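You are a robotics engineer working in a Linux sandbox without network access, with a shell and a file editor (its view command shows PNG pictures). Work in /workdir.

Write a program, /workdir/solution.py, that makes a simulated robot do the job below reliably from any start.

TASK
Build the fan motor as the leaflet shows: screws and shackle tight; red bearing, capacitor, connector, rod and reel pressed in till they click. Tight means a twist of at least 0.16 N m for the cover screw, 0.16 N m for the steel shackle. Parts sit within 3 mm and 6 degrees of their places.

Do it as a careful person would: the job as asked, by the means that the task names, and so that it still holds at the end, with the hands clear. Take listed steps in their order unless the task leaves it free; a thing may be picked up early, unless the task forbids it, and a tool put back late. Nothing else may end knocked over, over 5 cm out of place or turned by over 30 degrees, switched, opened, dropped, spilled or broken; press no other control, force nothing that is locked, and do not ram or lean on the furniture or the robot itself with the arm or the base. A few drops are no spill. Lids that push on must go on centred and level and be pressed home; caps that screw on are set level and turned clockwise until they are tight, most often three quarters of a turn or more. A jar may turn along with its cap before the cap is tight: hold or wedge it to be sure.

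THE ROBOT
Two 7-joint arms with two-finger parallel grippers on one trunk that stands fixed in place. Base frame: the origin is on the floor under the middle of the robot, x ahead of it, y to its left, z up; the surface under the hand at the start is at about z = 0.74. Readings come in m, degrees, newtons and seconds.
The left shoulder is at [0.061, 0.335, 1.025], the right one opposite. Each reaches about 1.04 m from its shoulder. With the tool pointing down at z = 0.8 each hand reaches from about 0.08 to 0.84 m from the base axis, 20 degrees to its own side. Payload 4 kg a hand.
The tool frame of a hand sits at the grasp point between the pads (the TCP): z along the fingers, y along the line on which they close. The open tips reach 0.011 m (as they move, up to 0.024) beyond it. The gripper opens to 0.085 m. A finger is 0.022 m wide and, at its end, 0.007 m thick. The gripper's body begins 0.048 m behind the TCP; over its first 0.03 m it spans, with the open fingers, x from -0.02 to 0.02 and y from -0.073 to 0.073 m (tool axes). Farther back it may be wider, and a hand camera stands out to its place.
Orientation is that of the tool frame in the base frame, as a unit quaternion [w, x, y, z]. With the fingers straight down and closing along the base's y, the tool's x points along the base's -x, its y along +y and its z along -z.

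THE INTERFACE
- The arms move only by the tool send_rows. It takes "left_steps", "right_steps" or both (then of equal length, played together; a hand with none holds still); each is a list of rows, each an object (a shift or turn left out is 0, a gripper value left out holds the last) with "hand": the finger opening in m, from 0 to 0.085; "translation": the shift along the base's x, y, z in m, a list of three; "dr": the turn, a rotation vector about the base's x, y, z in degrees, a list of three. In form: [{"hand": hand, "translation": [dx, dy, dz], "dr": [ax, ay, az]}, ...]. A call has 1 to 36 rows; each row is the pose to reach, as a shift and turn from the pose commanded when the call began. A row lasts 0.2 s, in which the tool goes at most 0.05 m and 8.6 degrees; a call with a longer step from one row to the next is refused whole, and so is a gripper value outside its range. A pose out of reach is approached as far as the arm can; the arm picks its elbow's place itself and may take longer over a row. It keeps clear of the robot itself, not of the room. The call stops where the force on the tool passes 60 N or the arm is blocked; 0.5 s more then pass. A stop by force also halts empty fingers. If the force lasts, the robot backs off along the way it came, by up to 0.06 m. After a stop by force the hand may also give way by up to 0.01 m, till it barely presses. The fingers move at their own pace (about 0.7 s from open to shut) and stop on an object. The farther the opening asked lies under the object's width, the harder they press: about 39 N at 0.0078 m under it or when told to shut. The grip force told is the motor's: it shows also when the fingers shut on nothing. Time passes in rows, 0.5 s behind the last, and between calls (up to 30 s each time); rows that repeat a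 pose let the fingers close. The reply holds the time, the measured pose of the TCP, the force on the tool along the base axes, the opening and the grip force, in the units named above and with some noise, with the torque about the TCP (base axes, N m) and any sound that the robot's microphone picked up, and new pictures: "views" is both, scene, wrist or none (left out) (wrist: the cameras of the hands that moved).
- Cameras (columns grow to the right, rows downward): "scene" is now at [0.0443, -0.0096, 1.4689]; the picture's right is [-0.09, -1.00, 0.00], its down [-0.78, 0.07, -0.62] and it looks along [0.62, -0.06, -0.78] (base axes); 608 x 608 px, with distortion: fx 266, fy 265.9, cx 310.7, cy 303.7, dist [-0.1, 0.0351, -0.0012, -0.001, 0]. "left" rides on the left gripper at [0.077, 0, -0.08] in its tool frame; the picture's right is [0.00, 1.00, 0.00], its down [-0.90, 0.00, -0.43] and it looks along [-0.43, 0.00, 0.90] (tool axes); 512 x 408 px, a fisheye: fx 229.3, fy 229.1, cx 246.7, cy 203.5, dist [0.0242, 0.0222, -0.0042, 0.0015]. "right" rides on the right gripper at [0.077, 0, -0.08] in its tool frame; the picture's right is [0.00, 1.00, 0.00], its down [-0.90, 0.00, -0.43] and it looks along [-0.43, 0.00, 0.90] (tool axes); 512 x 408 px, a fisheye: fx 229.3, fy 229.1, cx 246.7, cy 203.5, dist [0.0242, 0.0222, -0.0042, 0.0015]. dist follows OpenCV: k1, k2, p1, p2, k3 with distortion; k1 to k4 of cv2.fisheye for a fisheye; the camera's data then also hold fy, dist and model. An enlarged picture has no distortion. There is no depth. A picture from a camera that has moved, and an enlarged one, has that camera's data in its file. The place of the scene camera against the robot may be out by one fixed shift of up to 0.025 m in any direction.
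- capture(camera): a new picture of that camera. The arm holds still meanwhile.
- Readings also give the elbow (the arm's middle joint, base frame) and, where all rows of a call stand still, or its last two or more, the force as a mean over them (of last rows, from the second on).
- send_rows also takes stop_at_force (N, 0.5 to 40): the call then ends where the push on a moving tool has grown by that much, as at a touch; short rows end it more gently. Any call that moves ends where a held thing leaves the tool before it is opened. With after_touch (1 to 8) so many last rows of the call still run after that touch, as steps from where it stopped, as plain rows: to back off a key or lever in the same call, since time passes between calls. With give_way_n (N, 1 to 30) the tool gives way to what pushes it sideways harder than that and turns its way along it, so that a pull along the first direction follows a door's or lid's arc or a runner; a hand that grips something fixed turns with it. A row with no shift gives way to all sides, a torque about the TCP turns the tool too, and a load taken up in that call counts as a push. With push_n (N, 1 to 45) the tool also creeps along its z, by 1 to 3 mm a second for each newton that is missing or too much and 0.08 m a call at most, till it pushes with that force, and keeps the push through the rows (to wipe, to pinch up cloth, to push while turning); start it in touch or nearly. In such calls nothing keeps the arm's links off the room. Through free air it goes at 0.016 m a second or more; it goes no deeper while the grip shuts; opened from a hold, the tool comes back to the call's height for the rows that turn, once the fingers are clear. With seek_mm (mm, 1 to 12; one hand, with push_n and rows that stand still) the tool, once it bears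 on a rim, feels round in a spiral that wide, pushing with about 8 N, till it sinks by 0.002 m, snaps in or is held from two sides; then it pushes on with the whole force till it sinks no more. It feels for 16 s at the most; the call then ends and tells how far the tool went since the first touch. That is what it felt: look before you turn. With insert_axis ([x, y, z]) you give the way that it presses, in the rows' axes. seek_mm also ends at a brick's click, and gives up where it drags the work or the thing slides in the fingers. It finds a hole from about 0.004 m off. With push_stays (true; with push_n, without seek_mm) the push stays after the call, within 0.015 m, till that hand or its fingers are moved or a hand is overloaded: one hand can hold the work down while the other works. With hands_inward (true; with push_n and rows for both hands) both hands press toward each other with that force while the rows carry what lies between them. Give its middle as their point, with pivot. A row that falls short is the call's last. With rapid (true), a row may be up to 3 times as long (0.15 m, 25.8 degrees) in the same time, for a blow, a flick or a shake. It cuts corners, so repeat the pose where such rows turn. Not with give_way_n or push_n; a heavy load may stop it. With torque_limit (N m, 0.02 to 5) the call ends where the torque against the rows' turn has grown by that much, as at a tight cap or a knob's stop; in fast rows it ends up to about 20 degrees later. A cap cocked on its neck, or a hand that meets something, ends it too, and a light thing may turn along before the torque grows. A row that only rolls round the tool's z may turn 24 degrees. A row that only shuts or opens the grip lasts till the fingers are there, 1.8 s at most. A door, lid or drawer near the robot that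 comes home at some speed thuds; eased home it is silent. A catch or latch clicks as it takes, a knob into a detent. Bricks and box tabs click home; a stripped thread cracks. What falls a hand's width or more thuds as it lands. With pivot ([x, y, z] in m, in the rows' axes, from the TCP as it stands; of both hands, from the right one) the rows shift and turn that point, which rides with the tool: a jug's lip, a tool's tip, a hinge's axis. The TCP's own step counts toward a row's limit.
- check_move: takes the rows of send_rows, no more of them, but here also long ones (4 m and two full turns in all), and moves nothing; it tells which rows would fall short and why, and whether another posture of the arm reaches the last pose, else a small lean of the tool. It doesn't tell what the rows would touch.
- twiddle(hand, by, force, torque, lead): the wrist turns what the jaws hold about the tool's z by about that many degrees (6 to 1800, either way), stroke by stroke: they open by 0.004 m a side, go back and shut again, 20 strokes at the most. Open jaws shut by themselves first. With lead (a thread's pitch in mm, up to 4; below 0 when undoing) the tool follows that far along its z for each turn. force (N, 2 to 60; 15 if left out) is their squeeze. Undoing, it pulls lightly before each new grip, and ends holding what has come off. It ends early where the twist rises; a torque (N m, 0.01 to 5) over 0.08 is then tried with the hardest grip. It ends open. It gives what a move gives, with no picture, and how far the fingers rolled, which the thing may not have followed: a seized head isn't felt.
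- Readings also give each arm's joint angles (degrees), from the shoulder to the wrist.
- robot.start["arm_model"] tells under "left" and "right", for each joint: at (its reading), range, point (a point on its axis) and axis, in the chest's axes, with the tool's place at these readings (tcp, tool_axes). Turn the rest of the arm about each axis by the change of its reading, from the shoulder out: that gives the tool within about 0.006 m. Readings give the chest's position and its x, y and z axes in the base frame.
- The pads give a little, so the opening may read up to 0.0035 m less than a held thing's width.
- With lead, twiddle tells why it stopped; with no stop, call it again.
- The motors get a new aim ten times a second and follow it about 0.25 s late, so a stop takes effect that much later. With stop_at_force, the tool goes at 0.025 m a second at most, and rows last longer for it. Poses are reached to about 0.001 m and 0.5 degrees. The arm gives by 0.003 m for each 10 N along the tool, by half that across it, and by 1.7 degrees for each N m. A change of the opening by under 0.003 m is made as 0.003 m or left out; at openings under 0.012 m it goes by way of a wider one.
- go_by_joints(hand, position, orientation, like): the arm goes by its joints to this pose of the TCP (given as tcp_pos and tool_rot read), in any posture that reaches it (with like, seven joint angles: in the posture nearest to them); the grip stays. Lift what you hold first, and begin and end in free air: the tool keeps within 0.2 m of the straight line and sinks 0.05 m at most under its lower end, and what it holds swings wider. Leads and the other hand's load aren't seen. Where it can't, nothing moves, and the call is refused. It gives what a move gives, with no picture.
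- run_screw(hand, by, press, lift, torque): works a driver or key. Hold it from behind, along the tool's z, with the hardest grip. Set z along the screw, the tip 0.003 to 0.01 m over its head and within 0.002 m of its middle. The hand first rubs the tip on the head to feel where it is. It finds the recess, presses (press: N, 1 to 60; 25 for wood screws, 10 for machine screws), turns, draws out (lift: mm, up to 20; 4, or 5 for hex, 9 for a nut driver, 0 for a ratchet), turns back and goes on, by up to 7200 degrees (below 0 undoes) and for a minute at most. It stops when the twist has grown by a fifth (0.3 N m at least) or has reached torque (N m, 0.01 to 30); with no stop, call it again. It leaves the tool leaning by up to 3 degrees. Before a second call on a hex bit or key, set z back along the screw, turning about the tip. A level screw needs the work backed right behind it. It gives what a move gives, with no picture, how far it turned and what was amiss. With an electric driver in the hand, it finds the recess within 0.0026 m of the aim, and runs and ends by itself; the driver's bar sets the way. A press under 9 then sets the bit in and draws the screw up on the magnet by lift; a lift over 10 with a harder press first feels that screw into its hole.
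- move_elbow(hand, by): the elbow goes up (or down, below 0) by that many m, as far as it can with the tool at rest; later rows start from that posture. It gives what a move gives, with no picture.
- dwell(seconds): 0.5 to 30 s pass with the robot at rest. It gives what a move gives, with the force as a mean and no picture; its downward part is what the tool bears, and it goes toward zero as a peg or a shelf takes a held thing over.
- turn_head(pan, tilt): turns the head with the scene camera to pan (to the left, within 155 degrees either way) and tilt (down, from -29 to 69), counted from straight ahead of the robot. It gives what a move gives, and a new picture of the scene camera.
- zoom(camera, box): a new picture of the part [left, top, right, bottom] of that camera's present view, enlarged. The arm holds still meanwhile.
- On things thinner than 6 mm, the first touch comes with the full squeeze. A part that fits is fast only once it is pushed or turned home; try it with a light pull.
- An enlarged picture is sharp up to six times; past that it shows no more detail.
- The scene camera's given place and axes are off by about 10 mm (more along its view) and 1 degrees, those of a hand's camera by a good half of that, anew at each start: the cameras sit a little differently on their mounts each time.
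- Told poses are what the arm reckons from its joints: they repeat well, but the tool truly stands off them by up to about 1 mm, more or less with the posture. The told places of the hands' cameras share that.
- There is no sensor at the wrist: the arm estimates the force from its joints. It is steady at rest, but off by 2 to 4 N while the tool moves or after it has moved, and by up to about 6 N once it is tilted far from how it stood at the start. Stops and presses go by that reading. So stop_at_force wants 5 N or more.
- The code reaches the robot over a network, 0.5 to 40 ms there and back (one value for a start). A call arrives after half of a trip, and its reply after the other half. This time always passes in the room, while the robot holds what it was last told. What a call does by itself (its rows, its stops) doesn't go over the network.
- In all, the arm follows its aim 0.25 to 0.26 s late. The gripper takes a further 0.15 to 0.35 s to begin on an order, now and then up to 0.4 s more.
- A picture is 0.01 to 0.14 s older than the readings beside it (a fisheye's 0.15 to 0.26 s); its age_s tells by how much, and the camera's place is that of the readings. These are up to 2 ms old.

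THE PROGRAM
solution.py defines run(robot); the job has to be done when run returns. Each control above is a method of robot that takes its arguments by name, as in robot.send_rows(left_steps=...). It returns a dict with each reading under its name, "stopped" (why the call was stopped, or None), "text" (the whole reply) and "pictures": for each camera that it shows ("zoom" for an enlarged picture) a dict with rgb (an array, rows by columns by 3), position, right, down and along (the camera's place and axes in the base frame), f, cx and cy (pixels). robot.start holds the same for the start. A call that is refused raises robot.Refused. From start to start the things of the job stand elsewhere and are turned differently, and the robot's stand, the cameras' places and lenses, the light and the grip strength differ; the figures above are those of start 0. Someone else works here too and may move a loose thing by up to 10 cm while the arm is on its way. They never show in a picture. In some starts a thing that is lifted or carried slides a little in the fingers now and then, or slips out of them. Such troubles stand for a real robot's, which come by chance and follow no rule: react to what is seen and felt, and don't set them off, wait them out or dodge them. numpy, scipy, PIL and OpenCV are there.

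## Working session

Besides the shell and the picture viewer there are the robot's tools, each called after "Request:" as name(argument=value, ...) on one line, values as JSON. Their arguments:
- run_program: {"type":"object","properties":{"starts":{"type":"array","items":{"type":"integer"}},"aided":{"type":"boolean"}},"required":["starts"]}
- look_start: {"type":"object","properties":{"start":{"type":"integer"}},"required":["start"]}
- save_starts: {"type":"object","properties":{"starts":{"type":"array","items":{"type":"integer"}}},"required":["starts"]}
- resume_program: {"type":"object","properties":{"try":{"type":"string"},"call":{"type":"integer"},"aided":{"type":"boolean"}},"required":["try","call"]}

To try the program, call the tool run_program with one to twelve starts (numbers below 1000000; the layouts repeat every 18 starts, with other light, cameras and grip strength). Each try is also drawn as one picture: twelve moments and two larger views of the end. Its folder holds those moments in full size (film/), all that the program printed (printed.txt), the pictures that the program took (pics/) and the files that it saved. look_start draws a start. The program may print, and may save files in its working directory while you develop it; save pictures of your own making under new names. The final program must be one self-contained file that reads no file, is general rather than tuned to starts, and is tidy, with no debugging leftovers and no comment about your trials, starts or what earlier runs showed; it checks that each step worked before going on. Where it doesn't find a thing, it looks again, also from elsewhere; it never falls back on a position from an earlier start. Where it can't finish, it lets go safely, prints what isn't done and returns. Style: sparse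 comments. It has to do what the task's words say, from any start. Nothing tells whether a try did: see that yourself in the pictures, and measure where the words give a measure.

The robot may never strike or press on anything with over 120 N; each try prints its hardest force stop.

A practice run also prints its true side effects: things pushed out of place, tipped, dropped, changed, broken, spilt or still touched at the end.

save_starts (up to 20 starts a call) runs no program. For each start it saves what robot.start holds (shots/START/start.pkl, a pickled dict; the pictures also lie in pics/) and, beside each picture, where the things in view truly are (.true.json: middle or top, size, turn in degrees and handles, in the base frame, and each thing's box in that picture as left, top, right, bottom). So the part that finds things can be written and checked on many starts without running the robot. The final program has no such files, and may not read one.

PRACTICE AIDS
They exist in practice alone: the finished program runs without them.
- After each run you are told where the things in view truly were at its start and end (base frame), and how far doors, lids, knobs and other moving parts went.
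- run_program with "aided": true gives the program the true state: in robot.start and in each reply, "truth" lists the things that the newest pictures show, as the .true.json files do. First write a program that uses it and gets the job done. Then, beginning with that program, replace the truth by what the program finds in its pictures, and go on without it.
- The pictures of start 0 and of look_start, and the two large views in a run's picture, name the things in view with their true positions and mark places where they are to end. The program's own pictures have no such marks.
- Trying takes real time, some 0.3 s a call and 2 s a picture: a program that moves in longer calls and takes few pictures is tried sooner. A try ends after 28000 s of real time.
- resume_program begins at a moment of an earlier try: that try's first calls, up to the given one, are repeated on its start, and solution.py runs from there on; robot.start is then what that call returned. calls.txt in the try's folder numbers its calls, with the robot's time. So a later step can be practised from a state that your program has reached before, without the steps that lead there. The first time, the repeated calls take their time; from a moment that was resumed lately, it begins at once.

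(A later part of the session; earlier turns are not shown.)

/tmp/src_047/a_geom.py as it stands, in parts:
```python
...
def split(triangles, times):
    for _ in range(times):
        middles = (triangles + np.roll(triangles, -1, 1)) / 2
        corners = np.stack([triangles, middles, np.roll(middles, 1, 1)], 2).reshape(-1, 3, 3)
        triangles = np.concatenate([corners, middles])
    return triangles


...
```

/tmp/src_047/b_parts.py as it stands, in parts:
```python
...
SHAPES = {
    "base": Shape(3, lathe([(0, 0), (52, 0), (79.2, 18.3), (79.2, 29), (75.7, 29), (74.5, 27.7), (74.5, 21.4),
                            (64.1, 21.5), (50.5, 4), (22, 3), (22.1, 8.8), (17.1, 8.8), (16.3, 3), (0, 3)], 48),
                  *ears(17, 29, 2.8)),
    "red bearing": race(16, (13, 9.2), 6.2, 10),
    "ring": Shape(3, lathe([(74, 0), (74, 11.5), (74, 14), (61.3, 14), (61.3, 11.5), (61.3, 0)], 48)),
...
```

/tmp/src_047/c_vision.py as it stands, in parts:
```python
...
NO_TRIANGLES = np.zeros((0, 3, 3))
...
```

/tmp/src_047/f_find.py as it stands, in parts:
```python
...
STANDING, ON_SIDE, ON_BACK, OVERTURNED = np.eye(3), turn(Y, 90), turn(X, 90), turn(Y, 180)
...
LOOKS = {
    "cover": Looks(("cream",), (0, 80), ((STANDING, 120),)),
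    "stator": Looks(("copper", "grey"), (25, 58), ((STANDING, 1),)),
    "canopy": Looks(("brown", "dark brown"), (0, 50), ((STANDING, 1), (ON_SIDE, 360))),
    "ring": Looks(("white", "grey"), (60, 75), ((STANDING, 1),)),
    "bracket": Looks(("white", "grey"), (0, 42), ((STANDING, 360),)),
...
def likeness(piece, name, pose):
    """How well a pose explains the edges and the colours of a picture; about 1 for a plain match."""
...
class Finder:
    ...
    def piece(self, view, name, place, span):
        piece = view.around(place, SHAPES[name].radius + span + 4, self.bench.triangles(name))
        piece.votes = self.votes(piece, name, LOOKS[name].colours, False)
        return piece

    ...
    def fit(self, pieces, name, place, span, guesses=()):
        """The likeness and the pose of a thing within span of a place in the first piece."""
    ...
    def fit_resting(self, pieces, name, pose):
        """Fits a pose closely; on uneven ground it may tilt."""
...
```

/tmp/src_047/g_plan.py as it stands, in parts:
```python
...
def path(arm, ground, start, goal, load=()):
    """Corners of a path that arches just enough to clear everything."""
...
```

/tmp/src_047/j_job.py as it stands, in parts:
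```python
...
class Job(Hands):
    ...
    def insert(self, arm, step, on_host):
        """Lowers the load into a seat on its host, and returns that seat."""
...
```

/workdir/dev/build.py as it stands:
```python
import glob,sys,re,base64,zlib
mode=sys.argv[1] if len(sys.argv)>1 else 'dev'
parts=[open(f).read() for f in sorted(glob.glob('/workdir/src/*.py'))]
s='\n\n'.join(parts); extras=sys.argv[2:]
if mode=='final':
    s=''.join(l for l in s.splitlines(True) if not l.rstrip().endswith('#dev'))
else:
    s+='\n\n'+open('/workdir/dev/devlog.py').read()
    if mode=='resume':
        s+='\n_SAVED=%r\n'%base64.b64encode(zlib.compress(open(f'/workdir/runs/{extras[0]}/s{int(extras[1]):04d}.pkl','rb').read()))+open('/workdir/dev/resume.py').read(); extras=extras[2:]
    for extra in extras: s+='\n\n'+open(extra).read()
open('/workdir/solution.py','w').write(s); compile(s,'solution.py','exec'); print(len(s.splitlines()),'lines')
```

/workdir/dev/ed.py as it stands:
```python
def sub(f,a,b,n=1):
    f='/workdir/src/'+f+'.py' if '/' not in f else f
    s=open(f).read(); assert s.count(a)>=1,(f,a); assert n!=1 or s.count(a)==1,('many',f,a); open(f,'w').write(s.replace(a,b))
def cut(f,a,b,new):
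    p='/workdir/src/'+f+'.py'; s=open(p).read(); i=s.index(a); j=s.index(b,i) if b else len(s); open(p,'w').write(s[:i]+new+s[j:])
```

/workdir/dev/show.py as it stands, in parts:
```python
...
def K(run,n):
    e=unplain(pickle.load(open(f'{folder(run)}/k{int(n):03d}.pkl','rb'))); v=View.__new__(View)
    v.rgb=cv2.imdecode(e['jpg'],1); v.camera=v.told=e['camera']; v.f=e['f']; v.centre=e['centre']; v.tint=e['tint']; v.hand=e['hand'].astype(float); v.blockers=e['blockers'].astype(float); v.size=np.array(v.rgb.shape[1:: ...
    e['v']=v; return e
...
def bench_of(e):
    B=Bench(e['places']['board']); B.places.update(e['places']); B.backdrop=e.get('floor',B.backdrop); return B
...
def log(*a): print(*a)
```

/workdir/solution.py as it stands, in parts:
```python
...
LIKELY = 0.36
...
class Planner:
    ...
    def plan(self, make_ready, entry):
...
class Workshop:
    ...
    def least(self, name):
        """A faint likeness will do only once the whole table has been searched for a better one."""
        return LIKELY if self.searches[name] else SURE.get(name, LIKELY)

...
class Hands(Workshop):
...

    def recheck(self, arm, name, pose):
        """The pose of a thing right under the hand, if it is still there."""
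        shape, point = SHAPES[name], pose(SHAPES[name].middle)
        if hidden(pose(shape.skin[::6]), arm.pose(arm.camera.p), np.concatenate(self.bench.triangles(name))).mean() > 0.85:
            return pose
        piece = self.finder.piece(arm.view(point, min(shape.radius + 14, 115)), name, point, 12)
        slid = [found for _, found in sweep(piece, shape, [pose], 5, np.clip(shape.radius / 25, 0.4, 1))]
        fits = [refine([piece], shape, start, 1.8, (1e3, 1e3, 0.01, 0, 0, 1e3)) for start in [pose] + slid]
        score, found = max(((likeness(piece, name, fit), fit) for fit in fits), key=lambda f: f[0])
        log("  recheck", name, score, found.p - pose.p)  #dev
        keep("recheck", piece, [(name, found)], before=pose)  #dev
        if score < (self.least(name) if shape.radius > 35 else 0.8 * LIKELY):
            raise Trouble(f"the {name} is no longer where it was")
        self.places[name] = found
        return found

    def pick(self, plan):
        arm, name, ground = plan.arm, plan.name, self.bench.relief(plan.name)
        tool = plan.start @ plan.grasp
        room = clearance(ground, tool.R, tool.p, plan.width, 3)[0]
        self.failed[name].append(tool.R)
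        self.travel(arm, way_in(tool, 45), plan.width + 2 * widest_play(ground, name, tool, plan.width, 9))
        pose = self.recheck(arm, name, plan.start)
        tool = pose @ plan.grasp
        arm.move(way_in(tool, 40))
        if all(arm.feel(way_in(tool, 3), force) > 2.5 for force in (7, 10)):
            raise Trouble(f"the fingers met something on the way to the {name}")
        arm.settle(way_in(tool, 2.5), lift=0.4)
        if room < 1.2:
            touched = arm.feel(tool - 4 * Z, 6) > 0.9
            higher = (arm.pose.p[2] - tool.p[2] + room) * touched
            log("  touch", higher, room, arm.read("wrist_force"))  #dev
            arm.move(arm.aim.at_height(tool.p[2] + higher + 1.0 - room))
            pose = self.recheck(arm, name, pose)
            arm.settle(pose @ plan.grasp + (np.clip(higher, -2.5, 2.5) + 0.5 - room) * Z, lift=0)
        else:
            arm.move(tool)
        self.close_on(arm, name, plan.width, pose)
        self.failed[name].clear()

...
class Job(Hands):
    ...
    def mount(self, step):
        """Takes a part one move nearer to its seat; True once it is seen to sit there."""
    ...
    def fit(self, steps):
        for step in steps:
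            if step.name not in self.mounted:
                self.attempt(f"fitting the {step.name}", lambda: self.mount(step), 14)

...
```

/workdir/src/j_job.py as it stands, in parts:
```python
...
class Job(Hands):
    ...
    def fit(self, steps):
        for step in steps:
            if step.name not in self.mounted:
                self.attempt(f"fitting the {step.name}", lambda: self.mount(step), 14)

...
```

```bash
cd /workdir; for d in runs/047_*; do echo -n "${d##*start}: "; grep -E " == " $d/log.txt | sed 's/.* == //' | sed 's/fitting the //' | uniq -c | awk '$1>2{printf "%s; ", $0}' | tr -s ' '; echo; done; echo; sed -n 195,262p runs/047_start134/log.txt | cut -c1-190
```

```text
128:  3 cover; 3 screw 1; 3 screw 2; 3 screw 3; 4 connector; 4 capacitor; 
129:  3 screw 2; 3 screw 3; 3 connector; 5 capacitor; 
130:  3 screw 1; 4 screw 2; 6 screw 3; 5 connector; 4 capacitor; 
131:  4 spacer; 3 screw 2; 3 screw 3; 4 capacitor; 4 shackle; 
132:  3 spacer; 3 cover; 3 screw 3; 4 capacitor; 3 shackle; 
133:  3 red bearing; 6 screw 3; 5 connector; 4 capacitor; 
134:  8 screw 3; 4 connector; 3 capacitor; 3 canopy; 4 shackle; 
135:  3 screw 3; 4 connector; 5 capacitor; 3 shackle; 
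136:  3 spacer; 3 cover; 3 screw 3; 4 connector; 3 capacitor; 4 shackle; 
137:  3 screw 3; 5 connector; 
138:  3 spacer; 3 blue bearing; 4 screw 1; 4 screw 2; 3 screw 3; 7 connector; 4 capacitor; 3 canopy; 
139:  3 spacer; 4 screw 3; 6 capacitor; 3 rod; 3 shackle; 

673s c496 k130 sought screw 3 1 0.18 True 0.35 [ 790.8 -153.2  744.1] t80
709s c502 k130   likeness 0.55 0
709s c502 k130 study screw 3 True [ 789.9 -153.7  743.6] t77
709s c502 k132 misfit screw 3 56.28 [166.1 -34.3 -36.7] 77.39 -117.56 False
709s c502 k132 TROUBLE fitting the screw 3 the fingers cannot get at the screw 3
730s c503 k132 == fitting the screw 3
735s c509 k132   likeness 0.54 0
735s c509 k132 study screw 3 True [ 790.2 -153.9  744.2] t80
735s c509 k134 misfit screw 3 56.40 [166.5 -34.4 -35.9] 79.52 -115.06 False
749s c515 k134   likeness 0.56 0
749s c515 k134 study rod True [ 733.9 -164.3  821.7] t0
749s c517 k136 plan rod right False 20.50 [  8.9   0.  120.3] [ 0.5 -0.1 -0.9] [ 0.4  0.3 -0.9] [593.  219.  752.4]
756s c522 k136   recheck rod 0.59 [ 0.3  1.4 -0. ]
768s c529 k137   grip rod 20.40 20.50 [ 725.6 -160.3  872.8] [ 0.5 -0.1 -0.9] [ 734.2 -162.8  821.7] t0
768s c530 k137   held [-21.9   0.8  56.5] [-21.6   0.9  56.2] 0.64 0.33
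775s c534 k138   gauge 0.97 [-0.6 -0.4 -0.3] [ 0.  -0.4  0.6] 0.41 20.40
775s c534 k139   in hand [592.4 218.5 846.2] t1
779s c537 k139   put [-0.1  0.1 -0.1]
782s c539 k139 == fitting the screw 3
790s c546 k139   likeness 0.52 0
790s c546 k139 study screw 3 True [ 790.9 -154.2  744.1] t75
790s c546 k141 misfit screw 3 56.61 [167.4 -34.9 -36.5] 75.39 -114.68 False
790s c547 k141 plan screw 3 right False 17 [-21.9  -1.3  14. ] [ 0.3 -0.1 -0.9] ROUGH
812s c549 k141   recheck screw 3 0.53 [-0.8  0.1  0. ]
822s c555 k142   touch 0.25 0.29 [ 1.8 -0.6  2.9]
823s c557 k142   recheck screw 3 0.58 [-0.2  0.1  0. ]
831s c561 k143   grip screw 3 3.90 17 [ 791.3 -154.3  771.8] [ 0.3 -0.  -0.9] [ 790.3 -154.1  744.1] t75
831s c561 k143 TROUBLE fitting the screw 3 the fingers did not close on the screw 3
834s c563 k143     off [-0.6 -0.2 -4.4]
835s c564 k143 == fitting the screw 3
841s c570 k143   likeness 0.52 0
841s c570 k143 study screw 3 True [ 794.5 -149.6  744.1] t75
841s c570 k145 misfit screw 3 57.53 [169.7 -30.  -36.5] 75.39 -104.86 False
841s c571 k145 plan screw 3 right False 17 [-22.5  -1.   14.2] [ 0.3 -0.1 -0.9] ROUGH
862s c573 k145   recheck screw 3 0.51 [ 0.1 -0.1  0. ]
869s c577 k146   touch 0.15 0.89 [ 1.9 -0.7  2.5]
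870s c579 k146   recheck screw 3 0.54 [-0.4  0.   0. ]
878s c583 k147   grip screw 3 3.90 17 [ 796.2 -150.7  772.1] [ 0.3 -0.1 -0.9] [ 794.4 -149.6  744.1] t75
878s c583 k147 TROUBLE fitting the screw 3 the fingers did not close on the screw 3
881s c585 k147     off [-2.   0.7 -5. ]
882s c586 k147 == fitting the screw 3
888s c592 k147   likeness 0.53 0
888s c592 k147 study screw 3 True [ 795.8 -145.   744.1] t80
888s c592 k149 misfit screw 3 57.62 [171.1 -25.3 -35.9] 79.57 -109.84 False
900s c597 k149   likeness 0.83 0
900s c597 k149 study capacitor True [ 778.2 -110.   760.9] t90
900s c599 k151 plan capacitor right False 36.00 [ -0.  -18.3  22.9] [ 0.3  0.1 -0.9] [ 0.2  0.3 -0.9] [ 713.5 -109.7  760.9]
905s c601 k151   recheck capacitor 0.84 [-0.2 -0.2 -0. ]
918s c608 k152   grip capacitor 36.10 36.00 [ 769.  -114.   779.1] [ 0.3  0.1 -0.9] [ 778.  -110.2  760.9] t90
918s c609 k152   held [ 3.   0.2 20.4] [ 2.7  0.1 20.8] 88.10 0.66
925s c615 k153   gauge 0.47 [-0.3 -0.1 -0.4] [-0.1  0.2 -0. ] 0.62 36.10
925s c615 k154   in hand [ 707.2 -121.1  785.8] t90
928s c618 k154   put [ 0.5 -0.1  0.3]
930s c620 k154 == fitting the screw 3
935s c625 k154   likeness 0.52 0
935s c625 k154 study screw 3 True [ 795.4 -145.1  744.1] t80
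935s c625 k156 misfit screw 3 57.46 [171.2 -25.5 -35.9] 79.73 -117.29 False
935s c627 k156 plan screw 3 right False 16.30 [-22.8  -3.1  12.2] [ 0.4 -0.1 -0.9] [ 0.1  0.  -1. ] [ 616.3 -298.8  754.7]
945s c630 k156   recheck screw 3 0.53 [-0.6  0.6  0. ]
956s c636 k157   touch -0.83 0.57 [-0.8 -1.4  7.5]
957s c638 k157   recheck screw 3 0.41 [-0.2 -0.2 -0. ]
965s c642 k158   grip screw 3 16.50 16.30 [ 792.7 -145.6  767.1] [ 0.4 -0.1 -0.9] [ 795.3 -144.9  744.1] t80
965s c643 k158   held [ 7.  -2.  21.7] [ 7.  -2.  21.7] 79.81 0.29
974s c648 k159   gauge 1.08 [ 0.2  1.  -0.2] [-3.8 -4.6 -1.5] 0.49 16.50
974s c648 k160   in hand [ 615.7 -291.8  781.8] t84
978s c651 k160   put [-0.3  0.8  2. ]
980s c653 k160 == fitting the screw 3
985s c658 k160   likeness 0.58 0
```

```bash
cd /workdir; cat runs/044_start112/printed.txt | cut -c1-200; grep -n "bracket" runs/044_start112/log.txt | cut -c1-190 | head -50; cat src/e_bench.py | sed -n 1,75p
```

```text
fitting the cover: the right arm stopped: stopped in row 3 (right hand): the held thing left the tool; the commanded pose is now the measured one
stand rod: the fingers did not close on the rod
stand rod: the fingers met something on the way to the rod
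stand rod: the fingers did not close on the rod
drop canopy: the canopy is no longer where it was
stand bracket: the right arm stopped: stopped in row 7 (right hand): the held thing left the tool; the commanded pose is now the measured one
stand bracket: the bracket is no longer where it was
stand bracket: the fingers cannot get at the bracket
stand bracket: the fingers cannot get at the bracket
stand bracket: the fingers cannot get at the bracket
stand bracket: the fingers cannot get at the bracket
The fan motor is built.
END sim 1034.3 real 1150
9:124s c107 k21 found bracket 1.11 [333.6  59.4 762.4] t0 err [-0.4 -0.6 -0.6] T t0 y-90.0 z754
257:870s c644 k136 == drop bracket
259:876s c649 k136 study bracket True [333.4  59.7 765. ] t0 err [-0.6 -0.3  2. ] T t0 y-90.0 z754
260:888s c656 k138   recheck bracket 1.02 [ 0.2 -0.3 -0. ]
261:896s c661 k139   grip bracket 22.10 23.20 [334.   59.  789.7] [ 0. -0. -1.] [333.6  59.4 765. ] t0 err [-1.4 -0.6  2. ] T t0 y-90.0 z754
263:901s c667 k140 DROP bracket 20 120
268:915s c678 k141 == stand bracket
270:927s c686 k141 study bracket False [504.  221.7 770.5] t20 err [170.  161.7   7.5] T t0 y-90.0 z754
271:931s c690 k145 sought bracket 0 0.36 True 0.94 [330.4  57.9 762.4] t0 err [-3.6 -2.1 -0.6] T t0 y-90.0 z754
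273:936s c695 k145 study bracket True [333.6  59.5 765.3] t0 err [-0.4 -0.5  2.3] T t0 y-90.0 z754
274:936s c695 k147 NOW bracket [333.6  59.5 765.3] t0 err [-0.4 -0.5  2.3] T t0 y-90.0 z754
275:941s c698 k147 plan bracket right True 23.20 [ 0.  0. 34.] [-0. -0. -1.] [ 0.  0. -1.] [ 455.  -366.   753.1]
276:946s c700 k147   recheck bracket 1.13 [-0.9 -0.7 -0. ]
277:959s c707 k148   grip bracket 22.10 23.20 [332.6  59.  790. ] [-0.  0. -1.] [332.7  58.8 765.3] t0 err [-0.3 -1.2  2.3] T t0 y-90.0 z754
280:962s c710 k149 TROUBLE stand bracket the right arm stopped: stopped in row 7 (right hand): the held thing left the tool; the commanded pose is now the measured one
281:963s c711 k149 == stand bracket
283:972s c717 k149 study bracket False [373.4 -86.4 854.7] t48 err [   9.4 -106.4   91.7] T t171 y113.0 z747
284:977s c721 k153 sought bracket 0 0.36 True 0.53 [365.9  17.2 767.9] t16 err [ 1.9 -2.8  4.9] T t171 y113.0 z747
286:982s c726 k153 study bracket True [368.9  22.9 780.2] t25 err [ 4.9  2.9 17.2] T t171 y113.0 z747
287:982s c726 k155 NOW bracket [368.9  22.9 780.2] t25 err [ 4.9  2.9 17.2] T t171 y113.0 z747
288:982s c728 k155 plan bracket right True 23.20 [ 0.  0. 34.] [-0.1 -0.4 -0.9] [ 0.  0. -1.] [ 455.  -366.   753.1]
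289:991s c734 k155   recheck bracket 0.42 [-5.1 -3.5  0. ]
290:991s c734 k156 TROUBLE stand bracket the bracket is no longer where it was
291:993s c735 k156 == stand bracket
293:1001s c743 k156 study bracket True [363.8  19.  765. ] t7 err [-0.2 -1.   2. ] T t171 y113.0 z747
294:1001s c743 k158 NOW bracket [363.8  19.  765. ] t7 err [-0.2 -1.   2. ] T t171 y113.0 z747
295:1001s c743 k158 TROUBLE stand bracket the fingers cannot get at the bracket
296:1004s c744 k158 == stand bracket
298:1009s c749 k158 study bracket True [363.8  19.3 765.1] t7 err [-0.2 -0.7  2.1] T t171 y113.0 z747
299:1009s c749 k160 NOW bracket [363.8  19.3 765.1] t7 err [-0.2 -0.7  2.1] T t171 y113.0 z747
300:1009s c749 k160 TROUBLE stand bracket the fingers cannot get at the bracket
301:1012s c750 k160 == stand bracket
303:1016s c755 k160 study bracket True [364.   19.1 765.1] t7 err [ 0.  -0.9  2.1] T t171 y113.0 z747
304:1016s c755 k162 NOW bracket [364.   19.1 765.1] t7 err [ 0.  -0.9  2.1] T t171 y113.0 z747
305:1016s c755 k162 TROUBLE stand bracket the fingers cannot get at the bracket
306:1020s c756 k162 == stand bracket
308:1024s c761 k162 study bracket True [363.9  19.5 765.1] t7 err [-0.1 -0.5  2.1] T t171 y113.0 z747
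309:1024s c761 k164 NOW bracket [363.9  19.5 765.1] t7 err [-0.1 -0.5  2.1] T t171 y113.0 z747
310:1024s c761 k164 TROUBLE stand bracket the fingers cannot get at the bracket
311:1028s c762 k164 GAVE UP stand bracket did not succeed
# ---------------------------------------------------------------- the bench

ROOM = (790, -680)  # how far to the left and to the right of the board's middle the walls may begin
TIPS = [np.array([turn(turn(Z, a) @ X, by) for a in range(0, 360, 30)]) for by in (6, 2, 0.6)]


class Relief:
    """Heights on a grid of millimetres."""

    def __init__(self, corner, heights):
        self.corner, self.heights = corner, heights
        self.wider = {}

    @staticmethod
    def of(triangles):
        normals = unit(normals_of(triangles))
        order = np.argsort(triangles[..., 2].mean(1))
        order = order[normals[order, 2] > 0.02]
        triangles, normals = triangles[order], normals[order]
        corner = np.floor(triangles[..., :2].min((0, 1))).astype(int)
        cells = triangles[..., 1::-1] - corner[::-1]
        numbers = paint(cells, (cells.max((0, 1)) + 2).astype(int))
        x, y = np.indices(numbers.shape) + corner[:, None, None]
        a, b, c = (np.c_[-normals[:, :2], np.einsum("ij,ij->i", normals, triangles[:, 0])] / normals[:, 2:]).T
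        heights = np.minimum(a[numbers] * x + b[numbers] * y + c[numbers], triangles[..., 2].max(1)[numbers])
        return Relief(corner, np.where(numbers < 0, 0, heights).astype(np.float32))

    def raised(self, patches):
        heights = self.heights.copy()
        for patch in patches:
            low = patch.corner - self.corner
            high = low + patch.heights.shape
            if (low >= 0).all() and (high <= heights.shape).all():
                piece = heights[low[0]:high[0], low[1]:high[1]]
                np.maximum(piece, patch.heights, out=piece)
        return Relief(self.corner, heights)

    def widened(self, by):
        if by and by not in self.wider:
            last = (by - 1) % 3 + 1
            disc = (np.hypot(*np.mgrid[-last:last + 1, -last:last + 1]) <= last + 0.3).astype(np.uint8)
            self.wider[by] = Relief(self.corner, cv2.dilate(self.widened(by - last).heights, disc))
        return self.wider.get(by, self)

    def at(self, points):
        rows, columns = (np.clip((points[..., k] - float(self.corner[k] - 0.5)).astype(np.int32), 0, size - 1)
                         for k, size in enumerate(self.heights.shape))
        return self.heights.ravel()[rows * self.heights.shape[1] + columns]

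    def gap(self, points):
        """How far each cloud of points could sink."""
        return (points[..., 2] - self.at(points)).min(-1)

    def is_level(self, place, radius):
        return np.ptp(self.at(place + np.mgrid[-1:1:15j, -1:1:15j, 0:1].reshape(3, -1).T * radius)) < 1

    def rest(self, shape, R, place):
        """The pose into which a thing tips while its middle stays over a place."""
        points = shape.skin - shape.middle
        place = flat(place)
        gap = self.gap(points @ R.T + place)
        for tips in TIPS:
            for _ in range(8):
                gaps = self.gap(points @ (tips @ R).transpose(0, 2, 1) + place)
                if gaps.max() < gap + 0.01:
                    break
                R, gap = tips[gaps.argmax()] @ R, gaps.max()
        return Pose(place - gap * Z - R @ shape.middle, R)


def fit_leaflet(views, guess):
    """Slides the leaflet till there is paper within its edges and none beside them."""
    def border(inward):
        foot = [(0, y, inward) for y in range(-200, 201, 25)]
        sides = [(0, side * (210 - inward), up) for side in (-1, 1) for up in range(20, 100, 10)]
```

```bash
cd /workdir; cat runs/0{27,29,31,32,33,34,41,42,46,47}_*/printed.txt | grep -E "left the (tool|fingers)" | sed 's/:.*//' | sort | uniq -c | sort -rn; ls -d runs/0{27,29,31,32,33,34,41,42,46,47}_* | wc -l; grep -h "Giving up" runs/0{33,34,41,42,46,47}_*/printed.txt | cut -c1-110
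```

```text
     14 fitting the ring
      6 fitting the stator
      6 fitting the capacitor
      5 fitting the connector
      4 fitting the shackle
      3 fitting the screw 2
      3 fitting the rod
      3 fitting the red bearing
      3 fitting the cover
      2 fitting the screw 1
      2 fitting the canopy
      1 tightening the screws
      1 fitting the screw 3
      1 fitting the bracket
      1 fitting the blue bearing
100
Giving up: send_rows was refused: row 1 steps farther than a row can; nothing moved. Not fitted: red bearing, 
Giving up: fitting the screw 3 did not succeed. Not fitted: screw 3, bracket, connector, capacitor, rod, canop
Giving up: fitting the screw 3 did not succeed. Not fitted: screw 3, bracket, connector, capacitor, rod, canop
Giving up: fitting the capacitor did not succeed. Not fitted: capacitor, rod, canopy, shackle, reel. Not tight
Giving up: fitting the rod did not succeed. Not fitted: rod, canopy, shackle, reel. Not tight: nothing.
Giving up: fitting the capacitor did not succeed. Not fitted: capacitor, rod, canopy, shackle, reel. Not tight
Giving up: fitting the screw 3 did not succeed. Not fitted: screw 3, bracket, connector, capacitor, rod, canop
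Giving up: fitting the screw 3 did not succeed. Not fitted: screw 3, bracket, connector, capacitor, rod, canop
Giving up: fitting the screw 3 did not succeed. Not fitted: screw 3, bracket, connector, capacitor, rod, canop
Giving up: the screws do not get tight. Not fitted: screw 3, bracket, connector, capacitor, rod, canopy, shack
Giving up: the screws do not get tight. Not fitted: screw 1, bracket, connector, capacitor, rod, canopy, shack
Giving up: fitting the rod did not succeed. Not fitted: rod, canopy, shackle, reel. Not tight: nothing.
```

```bash
cd /workdir; sed -n 283,310p runs/044_start112/log.txt | grep likeness | cut -c1-100; cat > /tmp/v7.py <<'E'
import sys; sys.path.insert(0,'/tmp'); sys.path.insert(0,'/workdir/dev')
from show import *
def both(run,a,b):
    es=[K(run,a),K(run,b)]; B=bench_of(es[0]); F=Finder(B); c=B.places['bracket']; S=SHAPES['bracket']
    B.backdrop=(NO_TRIANGLES,NO_TRIANGLES); m=c(S.middle); out=[]
    pcs=[F.piece(e['v'],'bracket',m,13) for e in es]
    for faces in (((STANDING,360),),((OVERTURNED,1),)):
        LOOKS['bracket']=LOOKS['bracket']._replace(faces=faces)
        s,q=F.fit(pcs,'bracket',m,13); q=F.fit_resting(pcs,'bracket',q); out.append('%.2f (%.2f) t%.0f %s'%(s,np.mean([likeness(p,'bracket',q) for p in pcs]),q.tilt,q(S.middle).round(1)))
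    print(run,a,*out,flush=True)
for a in (154,157,159,161): both('044_start112',a,a+1)
for d in sorted(glob.glob('/workdir/runs/047_start*')):
    run=d.split('/')[-1]
    for l in open(d+'/log.txt'):
        if 'study bracket True' in l:
            n=int(l.split()[2][1:]); both(run,n+1,n+2); break
E
time python3 /tmp/v7.py; sed -n 1,140p src/d_arm.py | grep -v "#dev"
```

```text
982s c726 k153   likeness 0.51 0
1001s c743 k156   likeness 0.54 0
1009s c749 k158   likeness 0.60 0
1016s c755 k160   likeness 0.61 0
1024s c761 k162   likeness 0.60 0
044_start112 154 0.52 (0.69) t8 [363.5  18.  765. ] 0.51 (0.49) t156 [368.6  23.  779.7]
044_start112 157 0.53 (0.49) t24 [359.9  22.1 777.7] 0.49 (0.47) t153 [359.3  21.9 780.7]
044_start112 159 0.50 (0.48) t25 [359.5  24.1 776.8] 0.46 (0.48) t155 [367.3  23.  777.3]
044_start112 161 0.49 (0.47) t26 [362.   22.  777.6] 0.47 (0.46) t153 [366.7  25.  777.6]
047_start128 202 0.86 (0.98) t1 [384.3 209.8 762.6] 0.70 (0.92) t180 [384.2 209.5 761.7]
047_start129 151 1.02 (1.04) t1 [384.7  60.9 762.9] 0.72 (0.91) t179 [384.6  60.7 761.9]
047_start130 229 0.91 (1.02) t1 [334.4  60.  763.1] 0.68 (0.95) t180 [334.4  60.  762. ]
047_start131 169 0.98 (0.94) t0 [438.8 167.5 763. ] 0.72 (0.94) t180 [438.8 167.6 761.8]
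047_start132 192 0.92 (1.04) t1 [432.5  60.2 763.2] 0.72 (0.95) t180 [432.5  60.2 762.3]
047_start133 201 0.85 (0.96) t1 [384.3 159.9 763.9] 0.72 (0.84) t179 [384.5 159.7 762.8]
047_start134 204 0.81 (0.96) t0 [533.6 110.3 763.5] 0.71 (0.88) t179 [533.4 110.1 762.7]
047_start135 174 1.00 (1.05) t0 [483.8 160.5 763.2] 0.72 (0.96) t180 [483.7 160.4 761.8]
047_start136 157 1.10 (0.96) t3 [478.7 266.5 762.3] 0.75 (0.84) t177 [478.6 266.4 761.7]
047_start137 144 0.89 (0.95) t5 [422.7 137.7 762.5] 0.77 (0.81) t176 [422.6 137.8 761.5]
047_start138 183 0.93 (0.94) t0 [334.  160.1 762.4] 0.69 (0.86) t179 [333.9 160.  761.5]
047_start139 193 0.82 (1.01) t5 [429.3 220.  763.4] 0.70 (0.90) t175 [429.2 219.9 761.9]
# ---------------------------------------------------------------- arms

class Trouble(Exception):
    """A step did not work."""


MISHAPS = Trouble, IndexError, ValueError, cv2.error  # the last three come of pictures in which nothing fits
DOWN = np.diag([-1.0, 1.0, -1.0])
UPPER_ARM, FOREARM, WRIST_TO_TCP = 421.0, 314.0, 309.5
GIVE = 0.3  # millimetres a newton
Posture = namedtuple("Posture", "elbow wrist distance twist bend roll")


def tool_turn(yaw, pointing=-Z):
    return swing(-Z, pointing) @ turn(Z, yaw) @ DOWN


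def tool_yaw(R):
    return bearing_of((swing(R[:, 2], -Z) @ R @ DOWN)[:, 0])


def between(start, goal, by, count):
    """Poses from start to goal, turning by that much about the vertical."""
    yaw = tool_yaw(start.R)
    return [Pose(start.p + share * (goal.p - start.p),
                 tool_turn(yaw + share * by, start.R[:, 2] + share * (goal.R[:, 2] - start.R[:, 2])))
            for share in np.linspace(0, 1, count + 1)]


def lens_matrix(lens):
    return np.array([[lens["f"], 0, lens["cx"]], [0, lens.get("fy", lens["f"]), lens["cy"]], [0, 0, 1]])


def window(lens, local, radius):
    """The box of a camera's picture that holds a ball, given in the camera's frame."""
    middle, half = local[:2] / local[2], radius / local[2] * np.hypot(1, local[:2] / local[2])
    rim = np.c_[middle + half * np.array([(-1, 0), (0, -1), (1, 0), (0, 1)]), np.ones(4)]
    project = cv2.fisheye.projectPoints if lens.get("model") == "fisheye" else cv2.projectPoints
    pixels = project(rim[None], np.zeros(3), np.zeros(3), lens_matrix(lens), np.array(lens.get("dist", np.zeros(4)), float))[0]
    size = np.array(lens["rgb"].shape[1::-1])
    corners = np.clip(pixels.reshape(4, 2)[[0, 1, 2, 3], [0, 1, 0, 1]], 0, np.tile(size, 2))
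    if local[2] < 10 or min(corners[2:] - corners[:2]) < 12:
        raise Trouble("the place is out of the camera's view")
    return [int(round(c)) for c in corners]


class Arm:
    def __init__(self, robot, side, readings):
        self.robot, self.side, self.readings = robot, side, readings
        self.sign = 1 if side == "left" else -1
        self.lens = robot.start["pictures"][side]
        self.lens_pose = self.pose.inv() @ View(self.lens).told
        self.mount, self.tint = Pose(), 0
        self.aim = self.pose
        self.clicks = 0
        self.load = None
        model = robot.start["arm_model"][side]
        self.shoulder = (np.array(model["point"][1]) + robot.start["chest position"]) * 1000
        self.roll_sign = -np.sign(np.dot(model["axis"][6], model["tool_axes"][2]))
        self.room = 450
        self.park = Pose((330, 450 * self.sign, 1080), tool_turn(180 + 30 * self.sign))

    def read(self, name):
        return np.array(self.readings[f"{self.side}_{name}"], float)

    @property
    def pose(self):
        return Pose(self.read("tcp_pos") * 1000, Rotation.from_quat(np.roll(self.read("tool_rot"), -1)).as_matrix())

    @property
    def width(self):
        return float(self.read("gripper_width")) * 1000

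    @property
    def roll(self):
        """The last joint's angle, counted like the tool's yaw."""
        return self.roll_sign * self.read("joint angles")[6]

    @property
    def parked(self):
        return norm(self.aim.p - self.park.p) < 20

    @property
    def holds_from_behind(self):
        return self.load is not None and self.load.name == "driver" and self.load.pose.R[2, 2] < -0.7

    @property
    def camera(self):
        """The camera's pose in the tool's frame."""
        return self.lens_pose @ self.mount

    def call(self, name, **arguments):
        try:
            reply = getattr(self.robot, name)(**arguments)
        except self.robot.Refused as refusal:
            raise Trouble(f"{name} was refused: {refusal}")
        self.readings.update(reply)
        heard = " ".join(line for line in reply["text"].splitlines() if line.startswith("heard"))
        self.clicks += heard.count("snap") + heard.count("click") - heard.count("pop")
        return reply

    def posture(self, R, p):
        """The arm with its elbow up, for poses of the tool."""
        wrist = p - WRIST_TO_TCP * R[..., 2]
        distance = np.linalg.norm(wrist - self.shoulder, axis=-1, keepdims=True)
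        along = (wrist - self.shoulder) / distance
        out = (UPPER_ARM ** 2 - FOREARM ** 2 + distance ** 2) / (2 * distance)
        up = np.sqrt(np.maximum(UPPER_ARM ** 2 - out ** 2, 0)) * unit(Z - along * along[..., 2:])
        elbow = self.shoulder + out * along + up
        x, y, z = np.moveaxis(np.einsum("...i,...ij->...j", unit(wrist - elbow), R), -1, 0)
        hinges = unit(np.cross(elbow - self.shoulder, wrist - elbow)), unit(np.cross(wrist - elbow, R[..., 2]))
        twist, bend = np.degrees(np.arccos(np.clip([np.multiply(*hinges).sum(-1), z], -1, 1)))
        return Posture(elbow, wrist, distance[..., 0], twist, bend, np.degrees(np.arctan2(y, x)))

    def strain(self, R, p):
        """How awkward tool poses are for this arm; infinite if out of reach."""
        _, wrist, distance, twist, bend, roll = self.posture(R, p)
        reached = (distance > 262) & (distance < 720) & (twist < 135) & (bend > 10) & (bend < 110) & (abs(roll) < 155)
        reached &= (-250 < self.sign * wrist[..., 1]) & (self.sign * wrist[..., 1] < self.room)
        strain = (roll / 125) ** 4 + ((distance - 490) / 210) ** 6 + (bend / 105) ** 8 + (np.maximum(30 - bend, 0) / 7) ** 2
        by_trunk = np.maximum(260 - wrist[..., 0], 0) * (abs(wrist[..., 1]) < 200)
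        strain += (twist / 85) ** 4 + (by_trunk / 25) ** 2
        return np.where(reached, strain, np.inf)

    def eased(self, pose, pivot):
        """The pose, leant about a point if the arm is too short for it."""
        _, wrist, distance, *_ = self.posture(pose.R, pose.p)
        nearer = wrist + 1.08 * max(distance - 720, 0) * unit(flat(self.shoulder - wrist))
        return pose.turned(swing(wrist - pivot, nearer - pivot), pivot)

    def raise_elbow(self):
        """The elbow drifts sideways as the hand turns; on top it is clear of the room."""
        if norm(self.read("elbow") * 1000 - self.posture(self.pose.R, self.pose.p).elbow) > 55:
            self.call("move_elbow", hand=self.side, by=0.3)

    def unflip(self):
        """A way that passes close by the wrist's straight posture can leave it bent the other way."""
        if self.read("joint angles")[5] > 0:
real	0m25.559s
user	0m46.564s
sys	0m0.354s
```

```bash
cd /workdir; for f in runs/04[127]_*/log.txt runs/03[34]_*/log.txt; do awk -v f=${f:5:12} '/ touch /{t=$0; getline; if ($0 ~ /recheck/) {s=($6 ~ /^[0-9]$/)?$7:$6; if (s+0<0.36 && s ~ /^0/) {r=$0; getline; print f, t, "|", r, "|", substr($0,1,90)}}}' $f; done | tr -s ' ' | cut -c1-210; sed -n 235,262p runs/047_start133/log.txt | cut -c1-150; python3 dev/show.py 4 400 047_start133 146-147 150-151
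```

```text
041_start75/ 681s c483 k106 touch -0.68 0.26 [-0.2 1.2 2.8] | 682s c485 k106 recheck screw 3 0.04 [-5. 0.8 -0. ] | 682s c485 k107 TROUBLE fitting the screw 3 the screw 3 is no longer where it was
041_start84/ 642s c448 k92 touch 0.17 0.26 [0.2 0.4 1.6] | 643s c450 k92 recheck screw 1 0.01 [4. 0.3 0. ] | 643s c450 k93 TROUBLE fitting the screw 1 the screw 1 is no longer where it was
042_start97/ 727s c547 k141 touch -0.62 1.15 [-1. 0.2 0.3] | 728s c549 k141 recheck screw 3 0.25 [-0.8 -0.7 -0. ] | 728s c549 k142 TROUBLE fitting the screw 3 the screw 3 is no longer where it was
042_start97/ 752s c565 k145 touch -0.39 0.15 [-1.5 0.3 1.6] | 753s c567 k145 recheck screw 3 0.29 [ 0.3 -0.2 -0. ] | 761s c571 k146 grip screw 3 16.30 16.30 [ 293.2 -360.3 766.9] [-0.2 -0.1 -1. ] [ 294.1 
047_start133 776s c565 k146 touch -1.98 0.47 [ 1.9 0.8 -1.1] | 777s c567 k146 recheck screw 3 0.26 [-1.3 0.1 0. ] | 777s c567 k147 TROUBLE fitting the screw 3 the screw 3 is no longer where it was
047_start133 809s c594 k150 touch -1.89 0.41 [ 0.5 0.7 -1.9] | 810s c596 k150 recheck screw 3 0.28 [-0.1 -0. 0. ] | 810s c596 k151 TROUBLE fitting the screw 3 the screw 3 is no longer where it was
047_start133 842s c623 k154 touch -1.69 1.19 [-0.1 -2. 2. ] | 843s c625 k154 recheck screw 3 0.29 [-0.4 0.1 0. ] | 851s c629 k155 grip screw 3 16.30 16.30 [ 294.5 -360.8 766.1] [-0.2 -0.1 -1. ] [ 295.1 
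033_start40/ 792s c599 k140 touch -0.31 1.07 [-0.6 -1.5 3. ] | 793s c601 k140 recheck screw 2 0.01 [-0.1 -0.3 0. ] | 793s c601 k141 TROUBLE fitting the screw 2 the screw 2 is no longer where it was
033_start45/ 664s c512 k133 touch -1.59 0.16 [-0.2 1.3 0.7] | 665s c514 k133 recheck screw 3 0.33 [ 0.3 -0.4 -0. ] | 673s c518 k134 grip screw 3 8.80 9.00 [395. -63.4 763.7] [-0. -0. -1.] [401. -62.7 744
034_start61/ 696s c528 k132 touch -1.28 1.16 [ 0.6 -1.4 1.6] | 697s c530 k132 recheck screw 3 0.20 [-0.6 -0.2 0. ] | 697s c530 k133 TROUBLE fitting the screw 3 the screw 3 is no longer where it was
034_start61/ 721s c547 k136 touch -0.24 0.23 [ 0.2 -0.5 0.6] | 722s c549 k136 recheck screw 3 0.32 [-0.3 -0.1 0. ] | 729s c553 k137 grip screw 3 16.00 16.30 [ 293.2 -359.2 766.2] [-0.1 -0.1 -1. ] [ 295.9 
811s c597 k151 == fitting the screw 3
821s c605 k151   likeness 0.54 0
821s c605 k151 study screw 3 True [ 294.8 -360.3  744.5] t80
821s c605 k153 misfit screw 3 159.86 [-183.5 -435.2  -35.9] 79.73 -82.61 False
821s c607 k153     check right right hand would fall short: row 11, 12, 13, 14 (row 11: joint 1 at its end (1 is at the shoulder); short by 0.032 m an
821s c609 k153     check right right hand would fall short: row 11, 12, 13, 14 (row 11: joint 1 at its end (1 is at the shoulder); short by 0.016 m an
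821s c611 k153     check right right hand would fall short: row 11, 12, 13, 14 (row 11: joint 1 at its end (1 is at the shoulder); short by 0.022 m an
821s c613 k153 plan screw 3 right False 16.30 [-21.9  -7.   12.1] [-0.2 -0.1 -1. ] [-0.  0. -1.] [ 456.9 -126.7  755.1]
833s c618 k153   recheck screw 3 0.52 [ 1.1 -0.3 -0. ]
842s c623 k154   touch -1.69 1.19 [-0.1 -2.   2. ]
843s c625 k154   recheck screw 3 0.29 [-0.4  0.1  0. ]
851s c629 k155   grip screw 3 16.30 16.30 [ 294.5 -360.8  766.1] [-0.2 -0.1 -1. ] [ 295.1 -360.7  744.5] t80
851s c630 k155   held [ 6.3  2.9 20.3] [ 6.3  2.9 20.3] 77.20 0.45
858s c636 k156   gauge 0.44 [-0.4 -0.2  0. ] [-0.1 -1.9 -3. ] 0.33 16.30
858s c636 k157   in hand [ 460.2 -133.6  781.3] t80
862s c639 k157   put [-0.2  0.4 -0.3]
864s c641 k157 == fitting the screw 3
868s c646 k157   likeness 0.54 0
868s c646 k157 study screw 3 True [ 459.9 -131.9  756.5] t80
868s c646 k159 misfit screw 3 72.11 [ -20.1 -207.7  -23.9] 79.73 -68.36 False
868s c648 k159     check right right hand would fall short: row 11, 12, 13, 14, 15 (row 11: joint 1 at its end (1 is at the shoulder); short by 0.01 m
868s c650 k159 plan screw 3 right False 9.00 [-19.3   0.   25.6] [-0.4  0.5 -0.8] [-0.5  0.5 -0.8] [ 462.  -135.   752.8]
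887s c657 k159   recheck screw 3 0.58 [ 0.9  0.  -0. ]
898s c663 k160   touch -1.48 0.42 [-0.5  0.1  2.8]
899s c665 k160   recheck screw 3 0.58 [-0.   0.2 -0. ]
906s c669 k161   grip screw 3 8.80 9.00 [ 468.2 -143.2  777.5] [-0.4  0.5 -0.8] [ 460.7 -131.8  756.5] t80
906s c670 k161   held [-4.6  0.4 23.2] [-4.6  0.4 23.2] 77.57 0.40
920s c678 k162   gauge 0.31 [-0.3 -0.3  0.1] [-0.  -0.1 -0.3] 0.46 8.80
```

View /tmp/m.png

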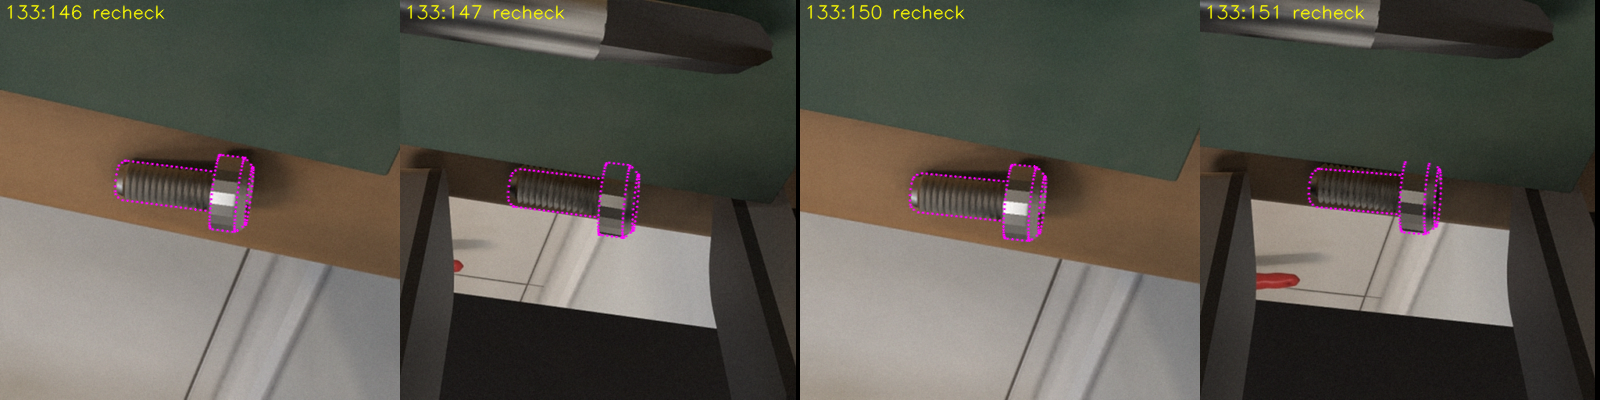

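```bash
cd /workdir; python3 - <<'E'
import sys; sys.path.insert(0,'/workdir/dev')
from ed import *
sub('i_hands','def recheck(self, arm, name, pose):','def recheck(self, arm, name, pose, least):')
sub('i_hands','if score < (self.least(name) if shape.radius > 35 else 0.8 * LIKELY):','if score < least:')
sub('i_hands','self.recheck(arm, name, plan.start)','self.recheck(arm, name, plan.start, self.least(name) if SHAPES[name].radius > 35 else 0.8 * LIKELY)')
sub('i_hands','self.recheck(arm, name, pose)','self.recheck(arm, name, pose, 0.4 * LIKELY)')
sub('j_job','lambda: self.mount(step), 14)','lambda: self.mount(step), 22)')
E
grep -n "recheck(" src/*.py | cut -c1-170; python3 dev/build.py final; python3 dev/lint.py | grep -v "unused local"; cp solution.py /tmp/final_048.py; cp -r src /tmp/src_048; diff /tmp/final_046.py solution.py; grep -nE "\b(log|keep|checkpoint|told)\(" solution.py | grep -v "np.log"; head -30 solution.py
```

```text
src/i_hands.py:89:    def recheck(self, arm, name, pose, least):
src/i_hands.py:111:        pose = self.recheck(arm, name, plan.start, self.least(name) if SHAPES[name].radius > 35 else 0.8 * LIKELY)
src/i_hands.py:122:            pose = self.recheck(arm, name, pose, 0.4 * LIKELY)
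2473 lines
unused globals ['by', 'run']
unused methods []
unknown self attrs set()
298a299
> SHAPES["ears"] = Shape(1.5, *ears(0, 4, 3.25))
1046a1048,1057
> def by_ears(views, pose, seat):
>     """Turns the upper cover to where its ears show, as its vents repeat all round; the ears under a seat count for less."""
>     def merit(turned):
>         doubt = 1.3 if seat and abs(wrap(turned.yaw - seat.yaw, 120)) < 7 else 1
>         return support(views, SHAPES["ears"], turned, 1) / doubt
> 
>     best = max((pose @ Pose(R=turn(Z, a)) for a in range(-60, 60)), key=merit)
>     return best if abs(wrap(best.yaw - pose.yaw)) > 7 else pose
> 
> 
1209a1221,1222
>         if name == "cover":
>             pose = by_ears(pieces, pose, seat)
1847c1860
<     def recheck(self, arm, name, pose):
---
>     def recheck(self, arm, name, pose, least):
1856c1869
<         if score < (self.least(name) if shape.radius > 35 else 0.8 * LIKELY):
---
>         if score < least:
1867c1880
<         pose = self.recheck(arm, name, plan.start)
---
>         pose = self.recheck(arm, name, plan.start, self.least(name) if SHAPES[name].radius > 35 else 0.8 * LIKELY)
1877c1890
<             pose = self.recheck(arm, name, pose)
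---
>             pose = self.recheck(arm, name, pose, 0.4 * LIKELY)
2430c2443
<                 self.attempt(f"fitting the {step.name}", lambda: self.mount(step), 14)
---
>                 self.attempt(f"fitting the {step.name}", lambda: self.mount(step), 22)
"""Builds the fan motor. Lengths are in millimetres and angles in degrees, except in calls to the robot."""
import contextlib
import copy
import functools
import itertools
from collections import Counter, defaultdict, namedtuple

import cv2
import numpy as np
from scipy import ndimage
from scipy.spatial import Delaunay
from scipy.spatial.transform import Rotation

X, Y, Z = np.eye(3)


def unit(v):
    v = np.asarray(v, float)
    return v / np.maximum(np.linalg.norm(v, axis=-1, keepdims=True), 1e-9)


def norm(v):
    return float(np.linalg.norm(v))


def turn(axis, degrees):
    return Rotation.from_rotvec(unit(axis) * degrees, degrees=True).as_matrix()


def rotvec(matrix):
```

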